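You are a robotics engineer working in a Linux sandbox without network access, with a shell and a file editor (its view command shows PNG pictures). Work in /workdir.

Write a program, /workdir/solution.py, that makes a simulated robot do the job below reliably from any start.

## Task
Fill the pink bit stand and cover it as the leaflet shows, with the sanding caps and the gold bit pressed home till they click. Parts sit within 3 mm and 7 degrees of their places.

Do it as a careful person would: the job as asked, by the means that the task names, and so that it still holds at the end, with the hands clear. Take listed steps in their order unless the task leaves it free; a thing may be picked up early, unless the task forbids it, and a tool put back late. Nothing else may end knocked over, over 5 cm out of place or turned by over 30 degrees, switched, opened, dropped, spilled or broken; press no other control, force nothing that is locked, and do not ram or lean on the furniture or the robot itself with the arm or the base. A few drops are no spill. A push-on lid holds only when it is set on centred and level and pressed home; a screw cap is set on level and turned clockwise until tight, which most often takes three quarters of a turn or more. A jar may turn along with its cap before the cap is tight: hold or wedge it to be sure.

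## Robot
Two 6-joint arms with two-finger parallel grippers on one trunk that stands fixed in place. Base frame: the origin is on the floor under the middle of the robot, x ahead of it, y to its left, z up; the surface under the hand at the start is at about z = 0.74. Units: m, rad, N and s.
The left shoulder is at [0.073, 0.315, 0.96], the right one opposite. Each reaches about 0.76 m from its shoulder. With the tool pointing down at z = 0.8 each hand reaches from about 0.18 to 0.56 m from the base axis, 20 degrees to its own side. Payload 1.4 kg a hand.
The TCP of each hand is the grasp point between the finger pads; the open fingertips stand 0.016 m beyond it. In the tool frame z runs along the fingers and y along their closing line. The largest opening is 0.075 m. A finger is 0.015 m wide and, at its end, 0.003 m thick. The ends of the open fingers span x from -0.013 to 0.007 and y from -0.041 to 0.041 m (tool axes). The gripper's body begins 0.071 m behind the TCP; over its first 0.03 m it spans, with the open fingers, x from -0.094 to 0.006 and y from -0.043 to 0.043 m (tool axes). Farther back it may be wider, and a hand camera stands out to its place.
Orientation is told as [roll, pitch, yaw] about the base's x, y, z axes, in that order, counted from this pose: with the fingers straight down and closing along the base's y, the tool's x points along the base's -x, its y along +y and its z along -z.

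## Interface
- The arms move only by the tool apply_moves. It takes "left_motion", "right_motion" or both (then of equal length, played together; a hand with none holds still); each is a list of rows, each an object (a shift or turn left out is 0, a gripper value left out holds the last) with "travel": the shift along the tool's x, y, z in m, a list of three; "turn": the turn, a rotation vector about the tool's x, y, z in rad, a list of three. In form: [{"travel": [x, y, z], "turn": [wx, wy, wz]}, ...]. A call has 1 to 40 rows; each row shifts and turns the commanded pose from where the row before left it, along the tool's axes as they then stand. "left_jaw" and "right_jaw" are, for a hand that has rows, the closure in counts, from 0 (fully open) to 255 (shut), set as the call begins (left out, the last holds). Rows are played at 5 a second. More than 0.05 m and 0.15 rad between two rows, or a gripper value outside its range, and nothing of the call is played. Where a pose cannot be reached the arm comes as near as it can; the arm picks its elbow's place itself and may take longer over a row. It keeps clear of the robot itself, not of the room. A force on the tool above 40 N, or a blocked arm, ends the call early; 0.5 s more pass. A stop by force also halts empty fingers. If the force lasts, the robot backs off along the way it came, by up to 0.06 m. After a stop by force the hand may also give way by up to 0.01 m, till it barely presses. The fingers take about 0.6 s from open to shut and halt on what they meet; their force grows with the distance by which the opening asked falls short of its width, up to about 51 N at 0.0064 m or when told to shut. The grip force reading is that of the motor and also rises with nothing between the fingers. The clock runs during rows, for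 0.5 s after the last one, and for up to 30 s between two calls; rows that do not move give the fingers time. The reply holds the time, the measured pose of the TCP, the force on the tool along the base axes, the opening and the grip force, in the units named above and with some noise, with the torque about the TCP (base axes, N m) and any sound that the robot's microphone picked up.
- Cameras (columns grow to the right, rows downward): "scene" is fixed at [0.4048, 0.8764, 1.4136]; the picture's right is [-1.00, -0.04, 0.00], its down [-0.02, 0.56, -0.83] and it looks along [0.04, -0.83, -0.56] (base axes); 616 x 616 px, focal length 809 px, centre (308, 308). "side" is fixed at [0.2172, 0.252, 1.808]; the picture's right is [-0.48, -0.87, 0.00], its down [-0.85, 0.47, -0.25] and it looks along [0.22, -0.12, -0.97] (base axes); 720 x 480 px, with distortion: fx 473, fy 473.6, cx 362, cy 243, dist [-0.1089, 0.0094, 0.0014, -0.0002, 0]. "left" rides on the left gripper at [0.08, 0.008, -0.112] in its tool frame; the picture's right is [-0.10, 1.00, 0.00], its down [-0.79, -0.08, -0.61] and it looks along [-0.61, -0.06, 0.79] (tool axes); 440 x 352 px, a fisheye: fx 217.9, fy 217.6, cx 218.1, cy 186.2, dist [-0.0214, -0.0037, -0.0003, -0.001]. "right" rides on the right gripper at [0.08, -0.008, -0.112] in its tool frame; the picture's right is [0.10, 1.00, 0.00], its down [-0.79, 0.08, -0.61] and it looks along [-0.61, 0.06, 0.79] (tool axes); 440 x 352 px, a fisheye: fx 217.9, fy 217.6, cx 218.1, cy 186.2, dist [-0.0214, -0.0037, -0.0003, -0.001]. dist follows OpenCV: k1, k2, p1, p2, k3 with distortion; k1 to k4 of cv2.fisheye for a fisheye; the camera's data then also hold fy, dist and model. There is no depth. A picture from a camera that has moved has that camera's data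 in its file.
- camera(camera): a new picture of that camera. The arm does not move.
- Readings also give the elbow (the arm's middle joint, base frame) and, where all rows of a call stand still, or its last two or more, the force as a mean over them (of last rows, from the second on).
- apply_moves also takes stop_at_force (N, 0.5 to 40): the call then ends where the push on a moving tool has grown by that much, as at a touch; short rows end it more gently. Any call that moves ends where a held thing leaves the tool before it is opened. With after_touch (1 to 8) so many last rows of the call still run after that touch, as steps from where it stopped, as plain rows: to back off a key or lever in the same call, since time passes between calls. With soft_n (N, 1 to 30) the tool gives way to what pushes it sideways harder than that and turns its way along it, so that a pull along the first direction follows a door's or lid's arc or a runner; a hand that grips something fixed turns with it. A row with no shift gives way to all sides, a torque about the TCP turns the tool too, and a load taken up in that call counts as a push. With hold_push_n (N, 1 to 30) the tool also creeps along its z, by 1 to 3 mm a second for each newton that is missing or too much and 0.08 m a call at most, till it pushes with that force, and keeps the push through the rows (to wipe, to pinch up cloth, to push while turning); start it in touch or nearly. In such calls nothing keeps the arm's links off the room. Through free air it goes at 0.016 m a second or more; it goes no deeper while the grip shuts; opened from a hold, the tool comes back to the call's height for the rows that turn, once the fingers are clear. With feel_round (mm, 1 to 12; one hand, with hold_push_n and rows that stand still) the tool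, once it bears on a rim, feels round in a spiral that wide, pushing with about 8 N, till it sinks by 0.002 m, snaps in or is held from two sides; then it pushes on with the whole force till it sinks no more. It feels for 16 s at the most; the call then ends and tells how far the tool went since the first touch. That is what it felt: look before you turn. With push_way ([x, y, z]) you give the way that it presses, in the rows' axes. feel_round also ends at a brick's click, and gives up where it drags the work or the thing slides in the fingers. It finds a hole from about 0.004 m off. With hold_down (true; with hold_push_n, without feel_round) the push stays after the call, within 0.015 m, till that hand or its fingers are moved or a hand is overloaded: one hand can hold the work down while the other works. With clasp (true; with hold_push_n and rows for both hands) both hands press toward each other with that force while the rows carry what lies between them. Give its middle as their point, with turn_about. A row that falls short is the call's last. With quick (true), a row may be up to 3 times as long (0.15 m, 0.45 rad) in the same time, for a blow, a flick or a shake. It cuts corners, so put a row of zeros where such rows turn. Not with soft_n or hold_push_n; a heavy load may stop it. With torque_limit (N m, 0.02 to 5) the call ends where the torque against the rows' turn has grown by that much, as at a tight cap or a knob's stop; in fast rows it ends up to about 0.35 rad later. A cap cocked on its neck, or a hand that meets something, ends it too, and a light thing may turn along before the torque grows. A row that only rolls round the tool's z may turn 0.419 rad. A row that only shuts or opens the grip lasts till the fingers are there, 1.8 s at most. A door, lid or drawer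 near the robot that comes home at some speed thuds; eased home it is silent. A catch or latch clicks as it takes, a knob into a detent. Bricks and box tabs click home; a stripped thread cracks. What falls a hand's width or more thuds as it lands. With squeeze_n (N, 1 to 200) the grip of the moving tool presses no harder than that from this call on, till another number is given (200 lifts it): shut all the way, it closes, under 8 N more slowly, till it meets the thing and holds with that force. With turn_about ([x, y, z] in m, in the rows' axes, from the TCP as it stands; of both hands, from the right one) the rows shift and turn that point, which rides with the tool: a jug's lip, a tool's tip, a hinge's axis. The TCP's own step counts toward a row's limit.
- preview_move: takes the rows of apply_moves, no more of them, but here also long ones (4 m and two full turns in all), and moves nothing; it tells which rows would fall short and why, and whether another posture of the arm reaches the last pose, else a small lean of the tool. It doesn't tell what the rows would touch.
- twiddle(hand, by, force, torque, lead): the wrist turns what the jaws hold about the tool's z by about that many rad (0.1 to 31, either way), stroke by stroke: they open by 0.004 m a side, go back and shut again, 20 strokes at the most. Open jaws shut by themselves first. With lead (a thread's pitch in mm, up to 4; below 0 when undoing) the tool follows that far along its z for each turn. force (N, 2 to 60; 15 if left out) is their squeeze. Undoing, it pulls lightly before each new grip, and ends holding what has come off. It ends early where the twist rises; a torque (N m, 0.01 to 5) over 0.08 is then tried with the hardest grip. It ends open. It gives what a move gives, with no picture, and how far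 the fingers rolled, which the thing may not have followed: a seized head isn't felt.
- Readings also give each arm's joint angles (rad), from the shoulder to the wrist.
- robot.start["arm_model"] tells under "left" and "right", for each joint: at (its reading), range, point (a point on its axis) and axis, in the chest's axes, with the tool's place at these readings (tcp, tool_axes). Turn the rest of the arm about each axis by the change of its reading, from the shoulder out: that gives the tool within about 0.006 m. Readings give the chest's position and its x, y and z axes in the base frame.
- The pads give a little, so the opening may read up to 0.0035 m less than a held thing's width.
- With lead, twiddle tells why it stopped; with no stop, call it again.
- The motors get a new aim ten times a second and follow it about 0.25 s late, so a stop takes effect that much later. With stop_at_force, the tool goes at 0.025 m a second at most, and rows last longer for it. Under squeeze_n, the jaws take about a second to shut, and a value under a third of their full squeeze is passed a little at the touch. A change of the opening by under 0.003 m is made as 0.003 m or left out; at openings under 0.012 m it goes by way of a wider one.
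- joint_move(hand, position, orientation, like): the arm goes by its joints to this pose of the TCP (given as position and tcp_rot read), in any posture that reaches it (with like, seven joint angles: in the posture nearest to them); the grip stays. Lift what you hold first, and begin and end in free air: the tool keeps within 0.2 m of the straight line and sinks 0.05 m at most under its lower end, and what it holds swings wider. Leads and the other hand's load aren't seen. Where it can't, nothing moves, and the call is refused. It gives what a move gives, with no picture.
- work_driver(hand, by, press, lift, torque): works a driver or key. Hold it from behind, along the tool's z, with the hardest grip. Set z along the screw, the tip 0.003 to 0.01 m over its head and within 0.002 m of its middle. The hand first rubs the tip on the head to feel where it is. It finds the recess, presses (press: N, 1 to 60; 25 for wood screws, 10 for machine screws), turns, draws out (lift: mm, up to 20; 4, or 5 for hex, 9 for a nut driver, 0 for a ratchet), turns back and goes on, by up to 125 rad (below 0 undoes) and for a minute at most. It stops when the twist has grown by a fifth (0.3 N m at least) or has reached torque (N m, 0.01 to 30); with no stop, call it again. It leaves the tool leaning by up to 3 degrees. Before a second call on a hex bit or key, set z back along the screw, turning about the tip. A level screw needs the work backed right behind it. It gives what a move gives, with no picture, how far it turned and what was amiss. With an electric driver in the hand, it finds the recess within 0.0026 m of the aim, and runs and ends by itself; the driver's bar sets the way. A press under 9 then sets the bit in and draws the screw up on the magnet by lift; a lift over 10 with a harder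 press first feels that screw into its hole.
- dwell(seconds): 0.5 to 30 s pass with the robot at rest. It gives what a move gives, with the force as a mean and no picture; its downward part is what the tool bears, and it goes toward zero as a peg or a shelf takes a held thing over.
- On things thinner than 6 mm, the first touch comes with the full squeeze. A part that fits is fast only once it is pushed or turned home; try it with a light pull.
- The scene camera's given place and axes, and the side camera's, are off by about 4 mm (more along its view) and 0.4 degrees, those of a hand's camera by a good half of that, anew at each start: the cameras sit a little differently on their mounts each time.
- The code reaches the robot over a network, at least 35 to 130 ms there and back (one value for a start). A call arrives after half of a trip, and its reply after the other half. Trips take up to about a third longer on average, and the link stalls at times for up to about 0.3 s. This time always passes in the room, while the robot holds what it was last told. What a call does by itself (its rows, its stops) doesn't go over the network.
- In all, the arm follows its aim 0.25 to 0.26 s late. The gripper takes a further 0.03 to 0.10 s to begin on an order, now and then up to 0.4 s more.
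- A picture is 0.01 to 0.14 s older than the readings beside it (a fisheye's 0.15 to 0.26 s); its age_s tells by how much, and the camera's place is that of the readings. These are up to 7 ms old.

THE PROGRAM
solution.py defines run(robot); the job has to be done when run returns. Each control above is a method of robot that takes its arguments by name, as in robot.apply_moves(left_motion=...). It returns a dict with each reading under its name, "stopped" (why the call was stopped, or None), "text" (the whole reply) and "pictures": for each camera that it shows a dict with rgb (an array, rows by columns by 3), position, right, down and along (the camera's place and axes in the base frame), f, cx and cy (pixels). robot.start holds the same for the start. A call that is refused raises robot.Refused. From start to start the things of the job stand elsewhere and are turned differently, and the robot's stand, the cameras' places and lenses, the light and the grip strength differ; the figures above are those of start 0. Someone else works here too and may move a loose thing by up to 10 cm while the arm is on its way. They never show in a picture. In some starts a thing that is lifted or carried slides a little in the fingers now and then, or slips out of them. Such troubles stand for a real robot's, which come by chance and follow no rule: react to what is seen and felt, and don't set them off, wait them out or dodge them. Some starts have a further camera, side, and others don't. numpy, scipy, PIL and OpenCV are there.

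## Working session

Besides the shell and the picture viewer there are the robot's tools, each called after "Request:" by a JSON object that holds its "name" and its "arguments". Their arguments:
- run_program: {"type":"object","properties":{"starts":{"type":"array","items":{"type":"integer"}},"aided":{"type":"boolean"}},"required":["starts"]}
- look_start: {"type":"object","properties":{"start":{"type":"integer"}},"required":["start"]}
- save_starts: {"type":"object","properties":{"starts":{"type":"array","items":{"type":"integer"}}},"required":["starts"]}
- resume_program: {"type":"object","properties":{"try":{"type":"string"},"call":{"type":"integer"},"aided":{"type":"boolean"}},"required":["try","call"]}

Start 0 reads:
time_s: 0.0
left_position: [0.2021, 0.5167, 0.9628]
left_tcp_rot: [0.011, 0.004, 0.002]
left_contact_force: [0.4, 0.6, 0.2]
left_torque: [0.02, -0.02, 0.03]
left_opening: 0.075
left_grip_force: 0.0
left_joint angles: [-0.857, 0.049, 0.0, 1.845, 1.241, 1.58, -0.855]
left_elbow: [0.082, 0.3249, 1.224]
right_position: [0.2721, -0.0188, 0.9636]
right_tcp_rot: [-0.004, 0.003, 0.002]
right_contact_force: [0.0, 0.6, -0.3]
right_torque: [0.0, -0.02, 0.0]
right_opening: 0.075
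right_grip_force: 0.1
right_joint angles: [0.833, 0.428, 0.0, 1.37, 1.349, 1.571, 0.831]
right_elbow: [0.147, -0.204, 1.1999]
chest position: [-0.0002, 0.0, 0.9601]
chest axes: [[1.0, 0.0, 0.0], [0.0, 1.0, 0.0], [0.0, 0.0, 1.0]]
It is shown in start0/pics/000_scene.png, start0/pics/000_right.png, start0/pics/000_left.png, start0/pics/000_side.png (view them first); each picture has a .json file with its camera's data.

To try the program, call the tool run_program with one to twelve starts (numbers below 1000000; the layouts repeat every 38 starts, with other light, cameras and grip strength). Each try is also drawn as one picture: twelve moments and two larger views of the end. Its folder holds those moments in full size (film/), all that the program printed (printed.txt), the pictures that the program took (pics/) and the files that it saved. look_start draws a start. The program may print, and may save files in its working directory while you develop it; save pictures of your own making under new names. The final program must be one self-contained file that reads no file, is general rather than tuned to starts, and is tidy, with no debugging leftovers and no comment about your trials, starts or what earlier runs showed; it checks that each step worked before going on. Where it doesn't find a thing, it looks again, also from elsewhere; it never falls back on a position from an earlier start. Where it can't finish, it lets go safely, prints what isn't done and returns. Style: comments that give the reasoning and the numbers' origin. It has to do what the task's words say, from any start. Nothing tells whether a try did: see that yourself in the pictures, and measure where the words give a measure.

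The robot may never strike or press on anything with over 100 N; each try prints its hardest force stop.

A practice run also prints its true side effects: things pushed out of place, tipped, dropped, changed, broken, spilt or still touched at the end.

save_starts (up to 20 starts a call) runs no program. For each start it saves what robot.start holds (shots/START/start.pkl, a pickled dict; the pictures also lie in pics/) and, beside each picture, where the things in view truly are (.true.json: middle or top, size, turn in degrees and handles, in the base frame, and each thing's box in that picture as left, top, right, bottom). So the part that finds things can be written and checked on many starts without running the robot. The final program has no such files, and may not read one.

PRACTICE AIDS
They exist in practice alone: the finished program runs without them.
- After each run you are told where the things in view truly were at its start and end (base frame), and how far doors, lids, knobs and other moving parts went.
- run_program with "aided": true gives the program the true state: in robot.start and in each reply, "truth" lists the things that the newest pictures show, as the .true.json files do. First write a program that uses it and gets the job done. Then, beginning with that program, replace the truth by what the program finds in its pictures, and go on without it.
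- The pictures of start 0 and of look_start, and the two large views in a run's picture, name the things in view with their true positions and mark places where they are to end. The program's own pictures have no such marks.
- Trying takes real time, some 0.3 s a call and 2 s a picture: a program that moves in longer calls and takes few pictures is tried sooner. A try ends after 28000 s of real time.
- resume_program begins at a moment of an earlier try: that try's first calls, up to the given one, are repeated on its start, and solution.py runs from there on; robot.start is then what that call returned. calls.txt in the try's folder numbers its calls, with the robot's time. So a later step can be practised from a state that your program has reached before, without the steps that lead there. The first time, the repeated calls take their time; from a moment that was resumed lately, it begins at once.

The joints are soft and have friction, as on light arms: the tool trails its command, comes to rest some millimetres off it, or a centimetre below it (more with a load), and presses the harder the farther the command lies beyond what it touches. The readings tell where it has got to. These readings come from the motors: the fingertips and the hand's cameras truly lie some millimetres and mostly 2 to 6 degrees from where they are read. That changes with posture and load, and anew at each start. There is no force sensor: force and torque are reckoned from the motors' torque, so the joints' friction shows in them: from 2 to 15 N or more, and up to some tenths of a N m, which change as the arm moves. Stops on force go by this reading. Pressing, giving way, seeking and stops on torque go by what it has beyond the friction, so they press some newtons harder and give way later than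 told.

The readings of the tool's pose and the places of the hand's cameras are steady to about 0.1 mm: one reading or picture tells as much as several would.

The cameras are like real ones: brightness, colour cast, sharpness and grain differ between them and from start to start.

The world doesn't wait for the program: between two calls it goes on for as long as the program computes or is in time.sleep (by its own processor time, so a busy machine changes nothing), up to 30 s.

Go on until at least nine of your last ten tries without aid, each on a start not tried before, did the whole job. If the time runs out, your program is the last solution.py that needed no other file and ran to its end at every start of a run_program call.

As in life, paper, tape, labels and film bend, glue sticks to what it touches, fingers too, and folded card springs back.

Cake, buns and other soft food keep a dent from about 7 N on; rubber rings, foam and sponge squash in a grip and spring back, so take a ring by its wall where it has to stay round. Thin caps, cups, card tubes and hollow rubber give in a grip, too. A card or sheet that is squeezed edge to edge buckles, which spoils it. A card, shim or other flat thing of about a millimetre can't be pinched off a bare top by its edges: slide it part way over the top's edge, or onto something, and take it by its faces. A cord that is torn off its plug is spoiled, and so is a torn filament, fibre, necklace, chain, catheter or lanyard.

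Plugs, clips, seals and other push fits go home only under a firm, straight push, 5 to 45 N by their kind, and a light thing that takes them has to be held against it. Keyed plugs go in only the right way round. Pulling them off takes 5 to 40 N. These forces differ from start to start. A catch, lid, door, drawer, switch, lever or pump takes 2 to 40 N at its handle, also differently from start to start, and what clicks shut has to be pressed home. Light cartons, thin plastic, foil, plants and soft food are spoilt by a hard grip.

```bash
cd /workdir; ls -laR . | head -60; for f in start0/pics/*.json; do echo $f; cat $f; echo; done; nproc; free -g; python3 -c "import cv2, scipy, numpy; print(cv2.__version__, scipy.__version__, numpy.__version__)"
```

```text
.:
total 16
drwxr-xr-x  4 agent agent 4096 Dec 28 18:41 .
drwxr-xr-x 22 root  root  4096 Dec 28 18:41 ..
drwxr-xr-x  2 agent agent 4096 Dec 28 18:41 pics
drwxr-xr-x  3 agent agent 4096 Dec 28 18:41 start0

./pics:
total 8
drwxr-xr-x 2 agent agent 4096 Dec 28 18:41 .
drwxr-xr-x 4 agent agent 4096 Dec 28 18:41 ..

./start0:
total 12
drwxr-xr-x 3 agent agent 4096 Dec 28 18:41 .
drwxr-xr-x 4 agent agent 4096 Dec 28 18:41 ..
drwxr-xr-x 2 agent agent 4096 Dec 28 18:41 pics

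./start0/pics:
total 1368
drwxr-xr-x 2 agent agent   4096 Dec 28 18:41 .
drwxr-xr-x 3 agent agent   4096 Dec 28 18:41 ..
-rw-r--r-- 1 agent agent    275 Jan  1  1970 000_left.json
-rw-r--r-- 1 agent agent 196123 Jan  1  1970 000_left.png
-rw-r--r-- 1 agent agent    278 Jan  1  1970 000_right.json
-rw-r--r-- 1 agent agent 216599 Jan  1  1970 000_right.png
-rw-r--r-- 1 agent agent    198 Jan  1  1970 000_scene.json
-rw-r--r-- 1 agent agent 500207 Jan  1  1970 000_scene.png
-rw-r--r-- 1 agent agent    275 Jan  1  1970 000_side.json
-rw-r--r-- 1 agent agent 457052 Jan  1  1970 000_side.png
start0/pics/000_left.json
{"position": [0.1234, 0.5228, 1.0757], "right": [0.0931, 0.9956, 0.011], "down": [0.7896, -0.0806, 0.6083], "along": [0.6066, -0.0479, -0.7936], "f": 217.9, "cx": 218.1, "cy": 186.2, "fy": 217.6, "dist": [-0.0214, -0.0037, -0.0003, -0.001], "model": "fisheye", "age_s": 0.23}
start0/pics/000_right.json
{"position": [0.1928, -0.0271, 1.0759], "right": [-0.1017, 0.9948, -0.0016], "down": [0.7889, 0.0817, 0.6091], "along": [0.6061, 0.0607, -0.7931], "f": 217.9, "cx": 218.1, "cy": 186.2, "fy": 217.6, "dist": [-0.0214, -0.0037, -0.0003, -0.001], "model": "fisheye", "age_s": 0.215}
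start0/pics/000_scene.json
{"position": [0.4048, 0.8764, 1.4136], "right": [-0.9991, -0.043, 0.0], "down": [-0.0242, 0.5613, -0.8273], "along": [0.0356, -0.8265, -0.5618], "f": 808.9, "cx": 308.0, "cy": 308.0, "age_s": 0.024}
start0/pics/000_side.json
{"position": [0.2172, 0.252, 1.808], "right": [-0.4845, -0.8748, 0.0], "down": [-0.8473, 0.4693, -0.2486], "along": [0.2174, -0.1204, -0.9686], "f": 473.0, "cx": 362.0, "cy": 243.0, "fy": 473.6, "dist": [-0.1089, 0.0094, 0.0014, -0.0002, 0], "model": "radial", "age_s": 0.03}
2
               total        used        free      shared  buff/cache   available
Mem:               3           0           3           0           0           3
Swap:              0           0           0
4.12.0 1.16.1 2.3.5
```

View /workdir/start0/pics/000_scene.png

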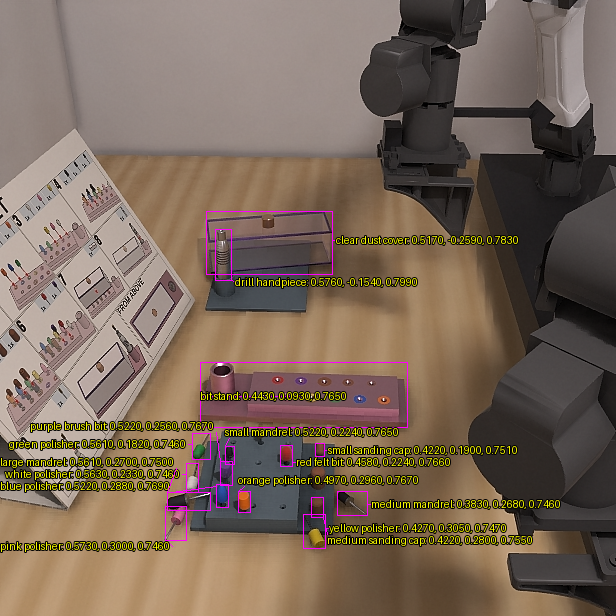

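View /workdir/start0/pics/000_right.png

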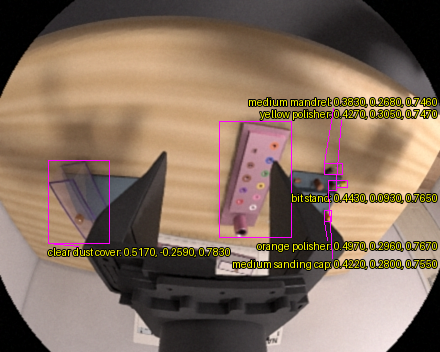

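View /workdir/start0/pics/000_left.png

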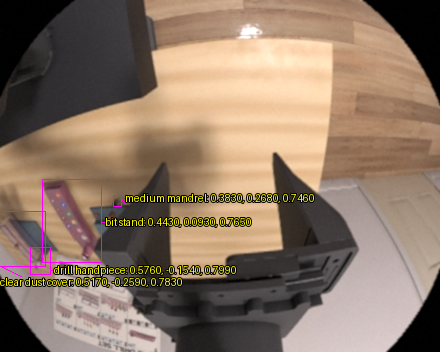

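View /workdir/start0/pics/000_side.png

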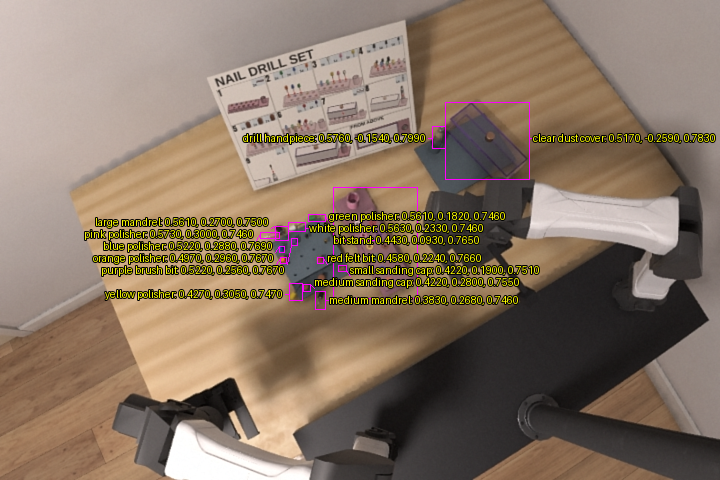

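Request:
{"name": "save_starts", "arguments": {"starts": [0,1,2,3,4,5,6,7,8,9,10,11,12,13,14,15,16,17,18,19]}}

```text
shots/0: start.pkl, pics/000_scene.true.json, pics/000_right.true.json, pics/000_left.true.json, pics/000_side.true.json
shots/1: start.pkl, pics/000_scene.true.json, pics/000_right.true.json, pics/000_left.true.json, pics/000_side.true.json
shots/2: start.pkl, pics/000_scene.true.json, pics/000_right.true.json, pics/000_left.true.json, pics/000_side.true.json
shots/3: start.pkl, pics/000_scene.true.json, pics/000_right.true.json, pics/000_left.true.json, pics/000_side.true.json
shots/4: start.pkl, pics/000_scene.true.json, pics/000_right.true.json, pics/000_left.true.json, pics/000_side.true.json
shots/5: start.pkl, pics/000_scene.true.json, pics/000_right.true.json, pics/000_left.true.json, pics/000_side.true.json
shots/6: start.pkl, pics/000_scene.true.json, pics/000_right.true.json, pics/000_left.true.json, pics/000_side.true.json
shots/7: start.pkl, pics/000_scene.true.json, pics/000_right.true.json, pics/000_left.true.json, pics/000_side.true.json
shots/8: start.pkl, pics/000_scene.true.json, pics/000_right.true.json, pics/000_left.true.json, pics/000_side.true.json
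shots/9: start.pkl, pics/000_scene.true.json, pics/000_right.true.json, pics/000_left.true.json, pics/000_side.true.json
shots/10: start.pkl, pics/000_scene.true.json, pics/000_right.true.json, pics/000_left.true.json, pics/000_side.true.json
shots/11: start.pkl, pics/000_scene.true.json, pics/000_right.true.json, pics/000_left.true.json, pics/000_side.true.json
shots/12: start.pkl, pics/000_scene.true.json, pics/000_right.true.json, pics/000_left.true.json, pics/000_side.true.json
shots/13: start.pkl, pics/000_scene.true.json, pics/000_right.true.json, pics/000_left.true.json, pics/000_side.true.json
shots/14: start.pkl, pics/000_scene.true.json, pics/000_right.true.json, pics/000_left.true.json, pics/000_side.true.json
shots/15: start.pkl, pics/000_scene.true.json, pics/000_right.true.json, pics/000_left.true.json, pics/000_side.true.json
shots/16: start.pkl, pics/000_scene.true.json, pics/000_right.true.json, pics/000_left.true.json, pics/000_side.true.json
shots/17: start.pkl, pics/000_scene.true.json, pics/000_right.true.json, pics/000_left.true.json, pics/000_side.true.json
shots/18: start.pkl, pics/000_scene.true.json, pics/000_right.true.json, pics/000_left.true.json, pics/000_side.true.json
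shots/19: start.pkl, pics/000_scene.true.json, pics/000_right.true.json, pics/000_left.true.json, pics/000_side.true.json
```

Request:
{"name": "look_start", "arguments": {"start": 1}}

```text
time_s: 0.0
left_position: [0.2803, 0.4343, 0.9977]
left_tcp_rot: [0.01, -0.002, 0.004]
left_contact_force: [0.3, 0.5, 0.2]
left_torque: [0.02, 0.01, 0.01]
left_opening: 0.075
left_grip_force: 0.2
left_joint angles: [-0.466, 0.089, 0.0, 1.662, 1.386, 1.58, -0.463]
left_elbow: [0.0991, 0.319, 1.2229]
right_position: [0.3237, -0.2264, 0.9634]
right_tcp_rot: [0.005, -0.002, 0.002]
right_contact_force: [0.4, 0.1, 0.1]
right_torque: [0.01, -0.01, -0.02]
right_opening: 0.075
right_grip_force: 0.0
right_joint angles: [0.234, 0.168, 0.0, 1.71, 1.262, 1.567, 0.23]
right_elbow: [0.1219, -0.285, 1.22]
chest position: [0.0002, 0.0, 0.96]
chest axes: [[1.0, 0.0, 0.0], [0.0, 1.0, 0.0], [0.0, 0.0, 1.0]]
pictures: runs/002_start1/pics/000_scene.png, runs/002_start1/pics/000_right.png, runs/002_start1/pics/000_left.png, runs/002_start1/pics/000_side.png
```

Request:
{"name": "save_starts", "arguments": {"starts": [20,21,22,23,24,25,26,27,28,29,30,31,32,33,34,35,36,37]}}

```text
shots/20: start.pkl, pics/000_scene.true.json, pics/000_right.true.json, pics/000_left.true.json, pics/000_side.true.json
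shots/21: start.pkl, pics/000_scene.true.json, pics/000_right.true.json, pics/000_left.true.json, pics/000_side.true.json
shots/22: start.pkl, pics/000_scene.true.json, pics/000_right.true.json, pics/000_left.true.json, pics/000_side.true.json
shots/23: start.pkl, pics/000_scene.true.json, pics/000_right.true.json, pics/000_left.true.json, pics/000_side.true.json
shots/24: start.pkl, pics/000_scene.true.json, pics/000_right.true.json, pics/000_left.true.json, pics/000_side.true.json
shots/25: start.pkl, pics/000_scene.true.json, pics/000_right.true.json, pics/000_left.true.json, pics/000_side.true.json
shots/26: start.pkl, pics/000_scene.true.json, pics/000_right.true.json, pics/000_left.true.json, pics/000_side.true.json
shots/27: start.pkl, pics/000_scene.true.json, pics/000_right.true.json, pics/000_left.true.json, pics/000_side.true.json
shots/28: start.pkl, pics/000_scene.true.json, pics/000_right.true.json, pics/000_left.true.json, pics/000_side.true.json
shots/29: start.pkl, pics/000_scene.true.json, pics/000_right.true.json, pics/000_left.true.json, pics/000_side.true.json
shots/30: start.pkl, pics/000_scene.true.json, pics/000_right.true.json, pics/000_left.true.json, pics/000_side.true.json
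shots/31: start.pkl, pics/000_scene.true.json, pics/000_right.true.json, pics/000_left.true.json, pics/000_side.true.json
shots/32: start.pkl, pics/000_scene.true.json, pics/000_right.true.json, pics/000_left.true.json, pics/000_side.true.json
shots/33: start.pkl, pics/000_scene.true.json, pics/000_right.true.json, pics/000_left.true.json, pics/000_side.true.json
shots/34: start.pkl, pics/000_scene.true.json, pics/000_right.true.json, pics/000_left.true.json, pics/000_side.true.json
shots/35: start.pkl, pics/000_scene.true.json, pics/000_right.true.json, pics/000_left.true.json, pics/000_side.true.json
shots/36: start.pkl, pics/000_scene.true.json, pics/000_right.true.json, pics/000_left.true.json, pics/000_side.true.json
shots/37: start.pkl, pics/000_scene.true.json, pics/000_right.true.json, pics/000_left.true.json, pics/000_side.true.json
```

```bash
cd /workdir; ls shots/0 shots/0/pics; cat shots/0/pics/000_scene.true.json; echo; cat shots/0/pics/000_side.true.json; python3 -c "
import pickle
d=pickle.load(open('shots/0/start.pkl','rb'))
for k,v in d.items():
    if k!='pictures': print(k,':',v)
for k,v in d['pictures'].items(): print(k,{a:(b if a!='rgb' else b.shape) for a,b in v.items()})
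"
```

```text
shots/0:
pics
start.pkl

shots/0/pics:
000_left.json
000_left.png
000_left.true.json
000_right.json
000_right.png
000_right.true.json
000_scene.json
000_scene.png
000_scene.true.json
000_side.json
000_side.png
000_side.true.json
{"time_s": 0.0, "things": [{"name": "bit stand", "centre": [0.443, 0.093, 0.765], "size": [0.255, 0.084, 0.05], "yaw": -1.0, "tilt": 0, "foot_top_z": [0.74, 0.79], "box": [200, 362, 407, 427]}, {"name": "orange polisher", "centre": [0.497, 0.296, 0.767], "size": [0.012, 0.012, 0.042], "yaw": -113.0, "tilt": 4, "foot_top_z": [0.745, 0.788], "box": [238, 491, 250, 512]}, {"name": "blue polisher", "centre": [0.522, 0.288, 0.769], "size": [0.012, 0.012, 0.047], "yaw": -90.0, "tilt": 0, "foot_top_z": [0.746, 0.793], "box": [216, 484, 228, 507]}, {"name": "green polisher", "centre": [0.561, 0.182, 0.746], "size": [0.012, 0.012, 0.042], "yaw": 166.0, "tilt": 90, "foot_top_z": [0.737, 0.754], "box": [192, 433, 210, 459]}, {"name": "yellow polisher", "centre": [0.427, 0.305, 0.747], "size": [0.012, 0.012, 0.042], "yaw": -155.0, "tilt": 93, "foot_top_z": [0.74, 0.755], "box": [303, 514, 325, 548]}, {"name": "pink polisher", "centre": [0.573, 0.3, 0.746], "size": [0.012, 0.012, 0.047], "yaw": 165.0, "tilt": 90, "foot_top_z": [0.737, 0.754], "box": [165, 506, 186, 540]}, {"name": "white polisher", "centre": [0.563, 0.233, 0.746], "size": [0.012, 0.012, 0.042], "yaw": -2.0, "tilt": 90, "foot_top_z": [0.737, 0.754], "box": [186, 463, 198, 492]}, {"name": "small mandrel", "centre": [0.522, 0.224, 0.765], "size": [0.009, 0.009, 0.039], "yaw": -90.0, "tilt": 0, "foot_top_z": [0.746, 0.785], "box": [225, 446, 234, 464]}, {"name": "medium mandrel", "centre": [0.383, 0.268, 0.746], "size": [0.012, 0.012, 0.043], "yaw": -136.0, "tilt": 94, "foot_top_z":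 [0.737, 0.756], "box": [337, 491, 367, 515]}, {"name": "large mandrel", "centre": [0.561, 0.27, 0.75], "size": [0.015, 0.015, 0.048], "yaw": 101.0, "tilt": 100, "foot_top_z": [0.738, 0.763], "box": [167, 492, 210, 510]}, {"name": "purple brush bit", "centre": [0.522, 0.256, 0.767], "size": [0.012, 0.012, 0.043], "yaw": -90.0, "tilt": 0, "foot_top_z": [0.746, 0.789], "box": [220, 461, 232, 485]}, {"name": "red felt bit", "centre": [0.458, 0.224, 0.766], "size": [0.013, 0.013, 0.041], "yaw": -90.0, "tilt": 0, "foot_top_z": [0.746, 0.787], "box": [280, 445, 292, 466]}, {"name": "drill handpiece", "centre": [0.576, -0.154, 0.799], "size": [0.02, 0.02, 0.106], "yaw": -90.0, "tilt": 0, "foot_top_z": [0.746, 0.852], "box": [215, 229, 231, 280]}, {"name": "clear dust cover", "centre": [0.517, -0.259, 0.783], "size": [0.194, 0.072, 0.075], "yaw": -169.0, "tilt": 0, "foot_top_z": [0.746, 0.821], "box": [206, 211, 332, 274]}, {"name": "small sanding cap", "centre": [0.422, 0.19, 0.751], "size": [0.01, 0.01, 0.015], "yaw": 180.0, "tilt": 90, "foot_top_z": [0.745, 0.757], "box": [315, 443, 324, 456]}, {"name": "medium sanding cap", "centre": [0.422, 0.28, 0.755], "size": [0.013, 0.013, 0.019], "yaw": -90.0, "tilt": 0, "foot_top_z": [0.746, 0.765], "box": [311, 497, 323, 517]}]}
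{"time_s": 0.0, "things": [{"name": "bit stand", "centre": [0.443, 0.093, 0.765], "size": [0.255, 0.084, 0.05], "yaw": -1.0, "tilt": 0, "foot_top_z": [0.74, 0.79], "box": [333, 187, 417, 298]}, {"name": "orange polisher", "centre": [0.497, 0.296, 0.767], "size": [0.012, 0.012, 0.042], "yaw": -113.0, "tilt": 4, "foot_top_z": [0.745, 0.788], "box": [280, 257, 286, 263]}, {"name": "blue polisher", "centre": [0.522, 0.288, 0.769], "size": [0.012, 0.012, 0.047], "yaw": -90.0, "tilt": 0, "foot_top_z": [0.746, 0.793], "box": [279, 246, 284, 252]}, {"name": "green polisher", "centre": [0.561, 0.182, 0.746], "size": [0.012, 0.012, 0.042], "yaw": 166.0, "tilt": 90, "foot_top_z": [0.737, 0.754], "box": [308, 214, 325, 221]}, {"name": "yellow polisher", "centre": [0.427, 0.305, 0.747], "size": [0.012, 0.012, 0.042], "yaw": -155.0, "tilt": 93, "foot_top_z": [0.74, 0.755], "box": [289, 283, 302, 300]}, {"name": "pink polisher", "centre": [0.573, 0.3, 0.746], "size": [0.012, 0.012, 0.047], "yaw": 165.0, "tilt": 90, "foot_top_z": [0.737, 0.754], "box": [260, 232, 279, 238]}, {"name": "white polisher", "centre": [0.563, 0.233, 0.746], "size": [0.012, 0.012, 0.042], "yaw": -2.0, "tilt": 90, "foot_top_z": [0.737, 0.754], "box": [288, 222, 305, 231]}, {"name": "small mandrel", "centre": [0.522, 0.224, 0.765], "size": [0.009, 0.009, 0.039], "yaw": -90.0, "tilt": 0, "foot_top_z": [0.746, 0.785]}, {"name": "medium mandrel", "centre": [0.383, 0.268, 0.746], "size": [0.012, 0.012, 0.043], "yaw": -136.0, "tilt": 94, "foot_top_z": [0.737, 0.756], "box": [315, 291, 325, 309]}, {"name": "large mandrel", "centre": [0.561, 0.27, 0.75], "size": [0.015, 0.015, 0.048], "yaw": 101.0, "tilt": 100, "foot_top_z": [0.738, 0.763], "box": [275, 226, 288, 240]}, {"name": "purple brush bit", "centre": [0.522, 0.256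, 0.767], "size": [0.012, 0.012, 0.043], "yaw": -90.0, "tilt": 0, "foot_top_z": [0.746, 0.789], "box": [291, 238, 297, 245]}, {"name": "red felt bit", "centre": [0.458, 0.224, 0.766], "size": [0.013, 0.013, 0.041], "yaw": -90.0, "tilt": 0, "foot_top_z": [0.746, 0.787], "box": [317, 257, 323, 263]}, {"name": "drill handpiece", "centre": [0.576, -0.154, 0.799], "size": [0.02, 0.02, 0.106], "yaw": -90.0, "tilt": 0, "foot_top_z": [0.746, 0.852], "box": [432, 126, 445, 148]}, {"name": "clear dust cover", "centre": [0.517, -0.259, 0.783], "size": [0.194, 0.072, 0.075], "yaw": -169.0, "tilt": 0, "foot_top_z": [0.746, 0.821], "box": [445, 102, 529, 179]}, {"name": "small sanding cap", "centre": [0.422, 0.19, 0.751], "size": [0.01, 0.01, 0.015], "yaw": 180.0, "tilt": 90, "foot_top_z": [0.745, 0.757], "box": [338, 265, 346, 271]}, {"name": "medium sanding cap", "centre": [0.422, 0.28, 0.755], "size": [0.013, 0.013, 0.019], "yaw": -90.0, "tilt": 0, "foot_top_z": [0.746, 0.765], "box": [303, 284, 310, 291]}]}stopped : None
text : time_s: 0.0
left_position: [0.2021, 0.5167, 0.9628]
left_tcp_rot: [0.011, 0.004, 0.002]
left_contact_force: [0.4, 0.6, 0.2]
left_torque: [0.02, -0.02, 0.03]
left_opening: 0.075
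left_grip_force: 0.0
left_joint angles: [-0.857, 0.049, 0.0, 1.845, 1.241, 1.58, -0.855]
left_elbow: [0.082, 0.3249, 1.224]
right_position: [0.2721, -0.0188, 0.9636]
right_tcp_rot: [-0.004, 0.003, 0.002]
right_contact_force: [0.0, 0.6, -0.3]
right_torque: [0.0, -0.02, 0.0]
right_opening: 0.075
right_grip_force: 0.1
right_joint angles: [0.833, 0.428, 0.0, 1.37, 1.349, 1.571, 0.831]
right_elbow: [0.147, -0.204, 1.1999]
chest position: [-0.0002, 0.0, 0.9601]
chest axes: [[1.0, 0.0, 0.0], [0.0, 1.0, 0.0], [0.0, 0.0, 1.0]]
time_s : 0.0
left_position : [0.2021, 0.5167, 0.9628]
left_tcp_rot : [0.011, 0.004, 0.002]
left_contact_force : [0.4, 0.6, 0.2]
left_torque : [0.02, -0.02, 0.03]
left_opening : 0.075
left_grip_force : 0.0
left_joint angles : [-0.857, 0.049, 0.0, 1.845, 1.241, 1.58, -0.855]
left_elbow : [0.082, 0.3249, 1.224]
right_position : [0.2721, -0.0188, 0.9636]
right_tcp_rot : [-0.004, 0.003, 0.002]
right_contact_force : [0.0, 0.6, -0.3]
right_torque : [0.0, -0.02, 0.0]
right_opening : 0.075
right_grip_force : 0.1
right_joint angles : [0.833, 0.428, 0.0, 1.37, 1.349, 1.571, 0.831]
right_elbow : [0.147, -0.204, 1.1999]
chest position : [-0.0002, 0.0, 0.9601]
chest axes : [[1.0, 0.0, 0.0], [0.0, 1.0, 0.0], [0.0, 0.0, 1.0]]
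arm_model : {'left': {'at': [-0.85643, 0.04904, 0.0, 1.84516, 1.24163, 1.57987, -0.85451], 'range': [[-2.58309, 3.01942], [-1.53589, 2.05949], [0.0, 0.0], [0.03491, 3.05433], [-1.53589, 1.53589], [0.03491, 3.10669], [-2.05949, 2.05949]], 'point': [[0.06, 0.3, -0.0409], [0.0731, 0.3151, 0.0], [0.0731, 0.3151, 0.0], [0.0816, 0.3249, 0.2637], [0.2463, 0.5148, 0.2427], [0.2724, 0.545, 0.169], [0.2464, 0.5155, 0.1334]], 'axis': [[0.0, 0.0, -1.0], [-0.7555, 0.6551, 0.0], [0.0, 0.0, 0.0], [-0.7555, 0.6551, 0.0], [-0.7555, 0.6551, 0.0], [0.6551, 0.7555, 0.0059], [0.003, -0.0103, 0.9999]], 'slides': [False, False, False, False, False, False, False], 'tcp': [0.202, 0.5167, 0.0026], 'tool_axes': [[-1.0, -0.002, 0.003], [-0.002, 0.9999, 0.0104], [-0.003, 0.0103, -0.9999]]}, 'right': {'at': [0.83235, 0.42673, 0.0, 1.37026, 1.34896, 1.5708, 0.83025], 'range': [[-2.58309, 3.01942], [-1.53589, 2.05949], [0.0, 0.0], [0.03491, 3.05433], [-1.53589, 1.53589], [0.03491, 3.10669], [-2.05949, 2.05949]], 'point': [[0.06, -0.3, -0.0409], [0.0734, -0.2852, 0.0], [0.0734, -0.2852, 0.0], [0.147, -0.2044, 0.2403], [0.3168, -0.0179, 0.2438], [0.3431, 0.0111, 0.1697], [0.3165, -0.0182, 0.1345]], 'axis': [[0.0, 0.0, 1.0], [-0.7396, 0.6731, 0.0], [0.0, 0.0, 0.0], [-0.7396, 0.6731, 0.0], [-0.7396, 0.6731, 0.0], [-0.6731, -0.7395, 0.0044], [-0.003, -0.0032, -1.0]], 'slides': [False, False, False, False, False, False, False], 'tcp': [0.2721, -0.0187, 0.0037], 'tool_axes': [[-1.0, -0.0022, 0.003], [-0.0022, 1.0, -0.0032], [-0.003, -0.0032, -1.0]]}}
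scene {'position': array([0.4048, 0.8764, 1.4136]), 'right': array([-0.9991, -0.043 ,  0.    ]), 'down': array([-0.0242,  0.5613, -0.8273]), 'along': array([ 0.0356, -0.8265, -0.5618]), 'f': 808.9, 'cx': 308.0, 'cy': 308.0, 'age_s': 0.024, 'rgb': (616, 616, 3)}
right {'position': array([ 0.1928, -0.0271,  1.0759]), 'right': array([-0.1017,  0.9948, -0.0016]), 'down': array([0.7889, 0.0817, 0.6091]), 'along': array([ 0.6061,  0.0607, -0.7931]), 'f': 217.9, 'cx': 218.1, 'cy': 186.2, 'fy': 217.6, 'dist': array([-0.0214, -0.0037, -0.0003, -0.001 ]), 'model': 'fisheye', 'age_s': 0.215, 'rgb': (352, 440, 3)}
left {'position': array([0.1234, 0.5228, 1.0757]), 'right': array([0.0931, 0.9956, 0.011 ]), 'down': array([ 0.7896, -0.0806,  0.6083]), 'along': array([ 0.6066, -0.0479, -0.7936]), 'f': 217.9, 'cx': 218.1, 'cy': 186.2, 'fy': 217.6, 'dist': array([-0.0214, -0.0037, -0.0003, -0.001 ]), 'model': 'fisheye', 'age_s': 0.23, 'rgb': (352, 440, 3)}
side {'position': array([0.2172, 0.252 , 1.808 ]), 'right': array([-0.4845, -0.8748,  0.    ]), 'down': array([-0.8473,  0.4693, -0.2486]), 'along': array([ 0.2174, -0.1204, -0.9686]), 'f': 473.0, 'cx': 362.0, 'cy': 243.0, 'fy': 473.6, 'dist': array([-0.1089,  0.0094,  0.0014, -0.0002,  0.    ]), 'model': 'radial', 'age_s': 0.03, 'rgb': (480, 720, 3)}
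```

```bash
cd /workdir; python3 -c "
import pickle, cv2, numpy as np, json, glob
for s in range(38):
    d=pickle.load(open(f'shots/{s}/start.pkl','rb'))
    th={}
    for f in glob.glob(f'shots/{s}/pics/*.true.json'):
        for t in json.load(open(f))['things']: th[t['name']]=t
    p=d['pictures']
    print(s, list(p), p['scene']['rgb'].shape, p['scene']['position'], p['scene']['f'], p['left']['rgb'].shape, p['left']['f'], len(th), th['bit stand']['centre'], th['bit stand']['yaw'])
"
mkdir -p view; python3 -c "
import pickle, cv2
d=pickle.load(open('shots/0/start.pkl','rb'))
im=d['pictures']['scene']['rgb'][:,:,::-1]
cv2.imwrite('view/a.png',cv2.resize(im[330:570,150:430],None,fx=4,fy=4,interpolation=cv2.INTER_CUBIC))
cv2.imwrite('view/b.png',cv2.resize(im[110:520,0:350],None,fx=3,fy=3,interpolation=cv2.INTER_CUBIC))
"
```

```text
0 ['scene', 'right', 'left', 'side'] (616, 616, 3) [0.4048 0.8764 1.4136] 808.9 (352, 440, 3) 217.9 16 [0.443, 0.093, 0.765] -1.0
1 ['scene', 'right', 'left', 'side'] (616, 616, 3) [0.6819 0.7591 1.419 ] 846.2 (352, 440, 3) 217.9 16 [0.509, -0.175, 0.765] -2.0
2 ['scene', 'right', 'left', 'side'] (616, 616, 3) [0.6673 0.4587 1.5972] 577.6 (352, 440, 3) 217.9 16 [0.461, -0.027, 0.765] -139.0
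3 ['scene', 'right', 'left', 'side'] (616, 616, 3) [0.813  0.4176 1.5048] 640.6 (352, 440, 3) 217.9 16 [0.462, -0.069, 0.765] 18.0
4 ['scene', 'right', 'left', 'side'] (616, 616, 3) [0.3447 0.7434 1.5306] 846.2 (352, 440, 3) 217.9 16 [0.479, -0.096, 0.765] -162.0
5 ['scene', 'right', 'left', 'side'] (616, 616, 3) [0.6392 0.6313 1.6241] 803.5 (352, 440, 3) 217.9 16 [0.48, -0.067, 0.765] 172.0
6 ['scene', 'right', 'left', 'side'] (616, 616, 3) [0.521  0.8023 1.4521] 843.5 (352, 440, 3) 217.9 16 [0.464, -0.038, 0.765] 70.0
7 ['scene', 'right', 'left', 'side'] (616, 616, 3) [0.8273 0.7465 1.4398] 841.3 (352, 440, 3) 217.9 16 [0.485, -0.01, 0.765] 149.0
8 ['scene', 'right', 'left', 'side'] (616, 616, 3) [0.7365 0.5629 1.9134] 818.2 (352, 440, 3) 217.9 16 [0.456, -0.027, 0.765] -89.0
9 ['scene', 'right', 'left', 'side'] (616, 616, 3) [0.8094 0.8272 1.7121] 846.2 (352, 440, 3) 217.9 16 [0.45, 0.031, 0.765] -30.0
10 ['scene', 'right', 'left', 'side'] (616, 616, 3) [0.6905 0.6486 1.4102] 675.7 (352, 440, 3) 217.9 16 [0.455, 0.009, 0.765] -90.0
11 ['scene', 'right', 'left', 'side'] (616, 616, 3) [0.2189 0.5942 1.647 ] 788.7 (352, 440, 3) 217.9 16 [0.455, -0.09, 0.765] -90.0
12 ['scene', 'right', 'left', 'side'] (616, 616, 3) [0.1071 0.9757 1.6182] 846.2 (352, 440, 3) 217.9 16 [0.474, 0.08, 0.765] 180.0
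13 ['scene', 'right', 'left', 'side'] (616, 616, 3) [0.6699 0.5192 1.5323] 653.2 (352, 440, 3) 217.9 16 [0.466, -0.059, 0.765] 154.0
14 ['scene', 'right', 'left', 'side'] (616, 616, 3) [0.2657 0.671  1.6223] 728.7 (352, 440, 3) 217.9 16 [0.485, -0.003, 0.765] -10.0
15 ['scene', 'right', 'left', 'side'] (616, 616, 3) [-0.0226  0.3611  1.6586] 804.0 (352, 440, 3) 217.9 16 [0.448, -0.108, 0.765] 6.0
16 ['scene', 'right', 'left', 'side'] (616, 616, 3) [0.5996 0.659  1.5918] 768.6 (352, 440, 3) 217.9 16 [0.488, -0.044, 0.765] 170.0
17 ['scene', 'right', 'left', 'side'] (616, 616, 3) [ 0.5522 -0.5177  1.575 ] 622.3 (352, 440, 3) 217.9 16 [0.472, -0.006, 0.765] 143.0
18 ['scene', 'right', 'left', 'side'] (616, 616, 3) [0.0968 0.5612 1.6048] 561.2 (352, 440, 3) 217.9 16 [0.529, -0.086, 0.765] 93.0
19 ['scene', 'right', 'left', 'side'] (616, 616, 3) [0.4906 0.7415 1.5303] 790.5 (352, 440, 3) 217.9 16 [0.44, -0.03, 0.765] 54.0
20 ['scene', 'right', 'left', 'side'] (616, 616, 3) [0.5237 0.6735 1.5771] 787.5 (352, 440, 3) 217.9 16 [0.435, -0.049, 0.765] 0.0
21 ['scene', 'right', 'left', 'side'] (616, 616, 3) [0.2756 0.6595 1.375 ] 686.0 (352, 440, 3) 217.9 16 [0.486, -0.047, 0.765] 22.0
22 ['scene', 'right', 'left', 'side'] (616, 616, 3) [0.5054 0.8541 1.3892] 846.2 (352, 440, 3) 217.9 16 [0.497, -0.032, 0.765] 17.0
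23 ['scene', 'right', 'left', 'side'] (616, 616, 3) [0.1202 0.4685 1.6722] 791.9 (352, 440, 3) 217.9 16 [0.499, -0.08, 0.765] -9.0
24 ['scene', 'right', 'left', 'side'] (616, 616, 3) [0.6598 0.8245 1.4515] 667.4 (352, 440, 3) 217.9 16 [0.476, 0.032, 0.765] 8.0
25 ['scene', 'right', 'left', 'side'] (616, 616, 3) [-0.0268  0.5898  1.9715] 812.8 (352, 440, 3) 217.9 16 [0.473, -0.144, 0.765] -122.0
26 ['scene', 'right', 'left', 'side'] (616, 616, 3) [0.7496 0.2739 1.6174] 717.7 (352, 440, 3) 217.9 16 [0.489, -0.076, 0.765] -151.0
27 ['scene', 'right', 'left', 'side'] (616, 616, 3) [0.7491 0.62   1.5266] 807.4 (352, 440, 3) 217.9 16 [0.437, -0.045, 0.765] 137.0
28 ['scene', 'right', 'left', 'side'] (616, 616, 3) [0.7103 0.7617 1.3958] 575.5 (352, 440, 3) 217.9 16 [0.423, -0.037, 0.765] 147.0
29 ['scene', 'right', 'left', 'side'] (616, 616, 3) [ 0.7333 -0.5959  1.6059] 680.6 (352, 440, 3) 217.9 16 [0.469, -0.143, 0.765] -85.0
30 ['scene', 'right', 'left', 'side'] (616, 616, 3) [0.7446 0.4108 1.5371] 680.8 (352, 440, 3) 217.9 16 [0.455, -0.098, 0.765] 6.0
31 ['scene', 'right', 'left', 'side'] (616, 616, 3) [0.1595 0.4797 1.6758] 823.5 (352, 440, 3) 217.9 16 [0.526, -0.084, 0.765] -147.0
32 ['scene', 'right', 'left', 'side'] (616, 616, 3) [0.4995 1.0336 1.6323] 846.2 (352, 440, 3) 217.9 16 [0.431, -0.173, 0.765] -172.0
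33 ['scene', 'right', 'left', 'side'] (616, 616, 3) [0.3598 0.7028 1.5324] 779.6 (352, 440, 3) 217.9 16 [0.467, -0.09, 0.765] -11.0
34 ['scene', 'right', 'left', 'side'] (616, 616, 3) [0.5144 0.6865 1.5628] 766.6 (352, 440, 3) 217.9 16 [0.476, -0.045, 0.765] 137.0
35 ['scene', 'right', 'left', 'side'] (616, 616, 3) [0.7355 0.4207 1.6087] 640.6 (352, 440, 3) 217.9 16 [0.476, 0.063, 0.765] -91.0
36 ['scene', 'right', 'left', 'side'] (616, 616, 3) [0.6918 0.6504 1.5497] 846.2 (352, 440, 3) 217.9 16 [0.487, -0.136, 0.765] 154.0
37 ['scene', 'right', 'left', 'side'] (616, 616, 3) [0.4449 0.7993 1.4746] 842.8 (352, 440, 3) 217.9 16 [0.458, -0.016, 0.765] 22.0
```

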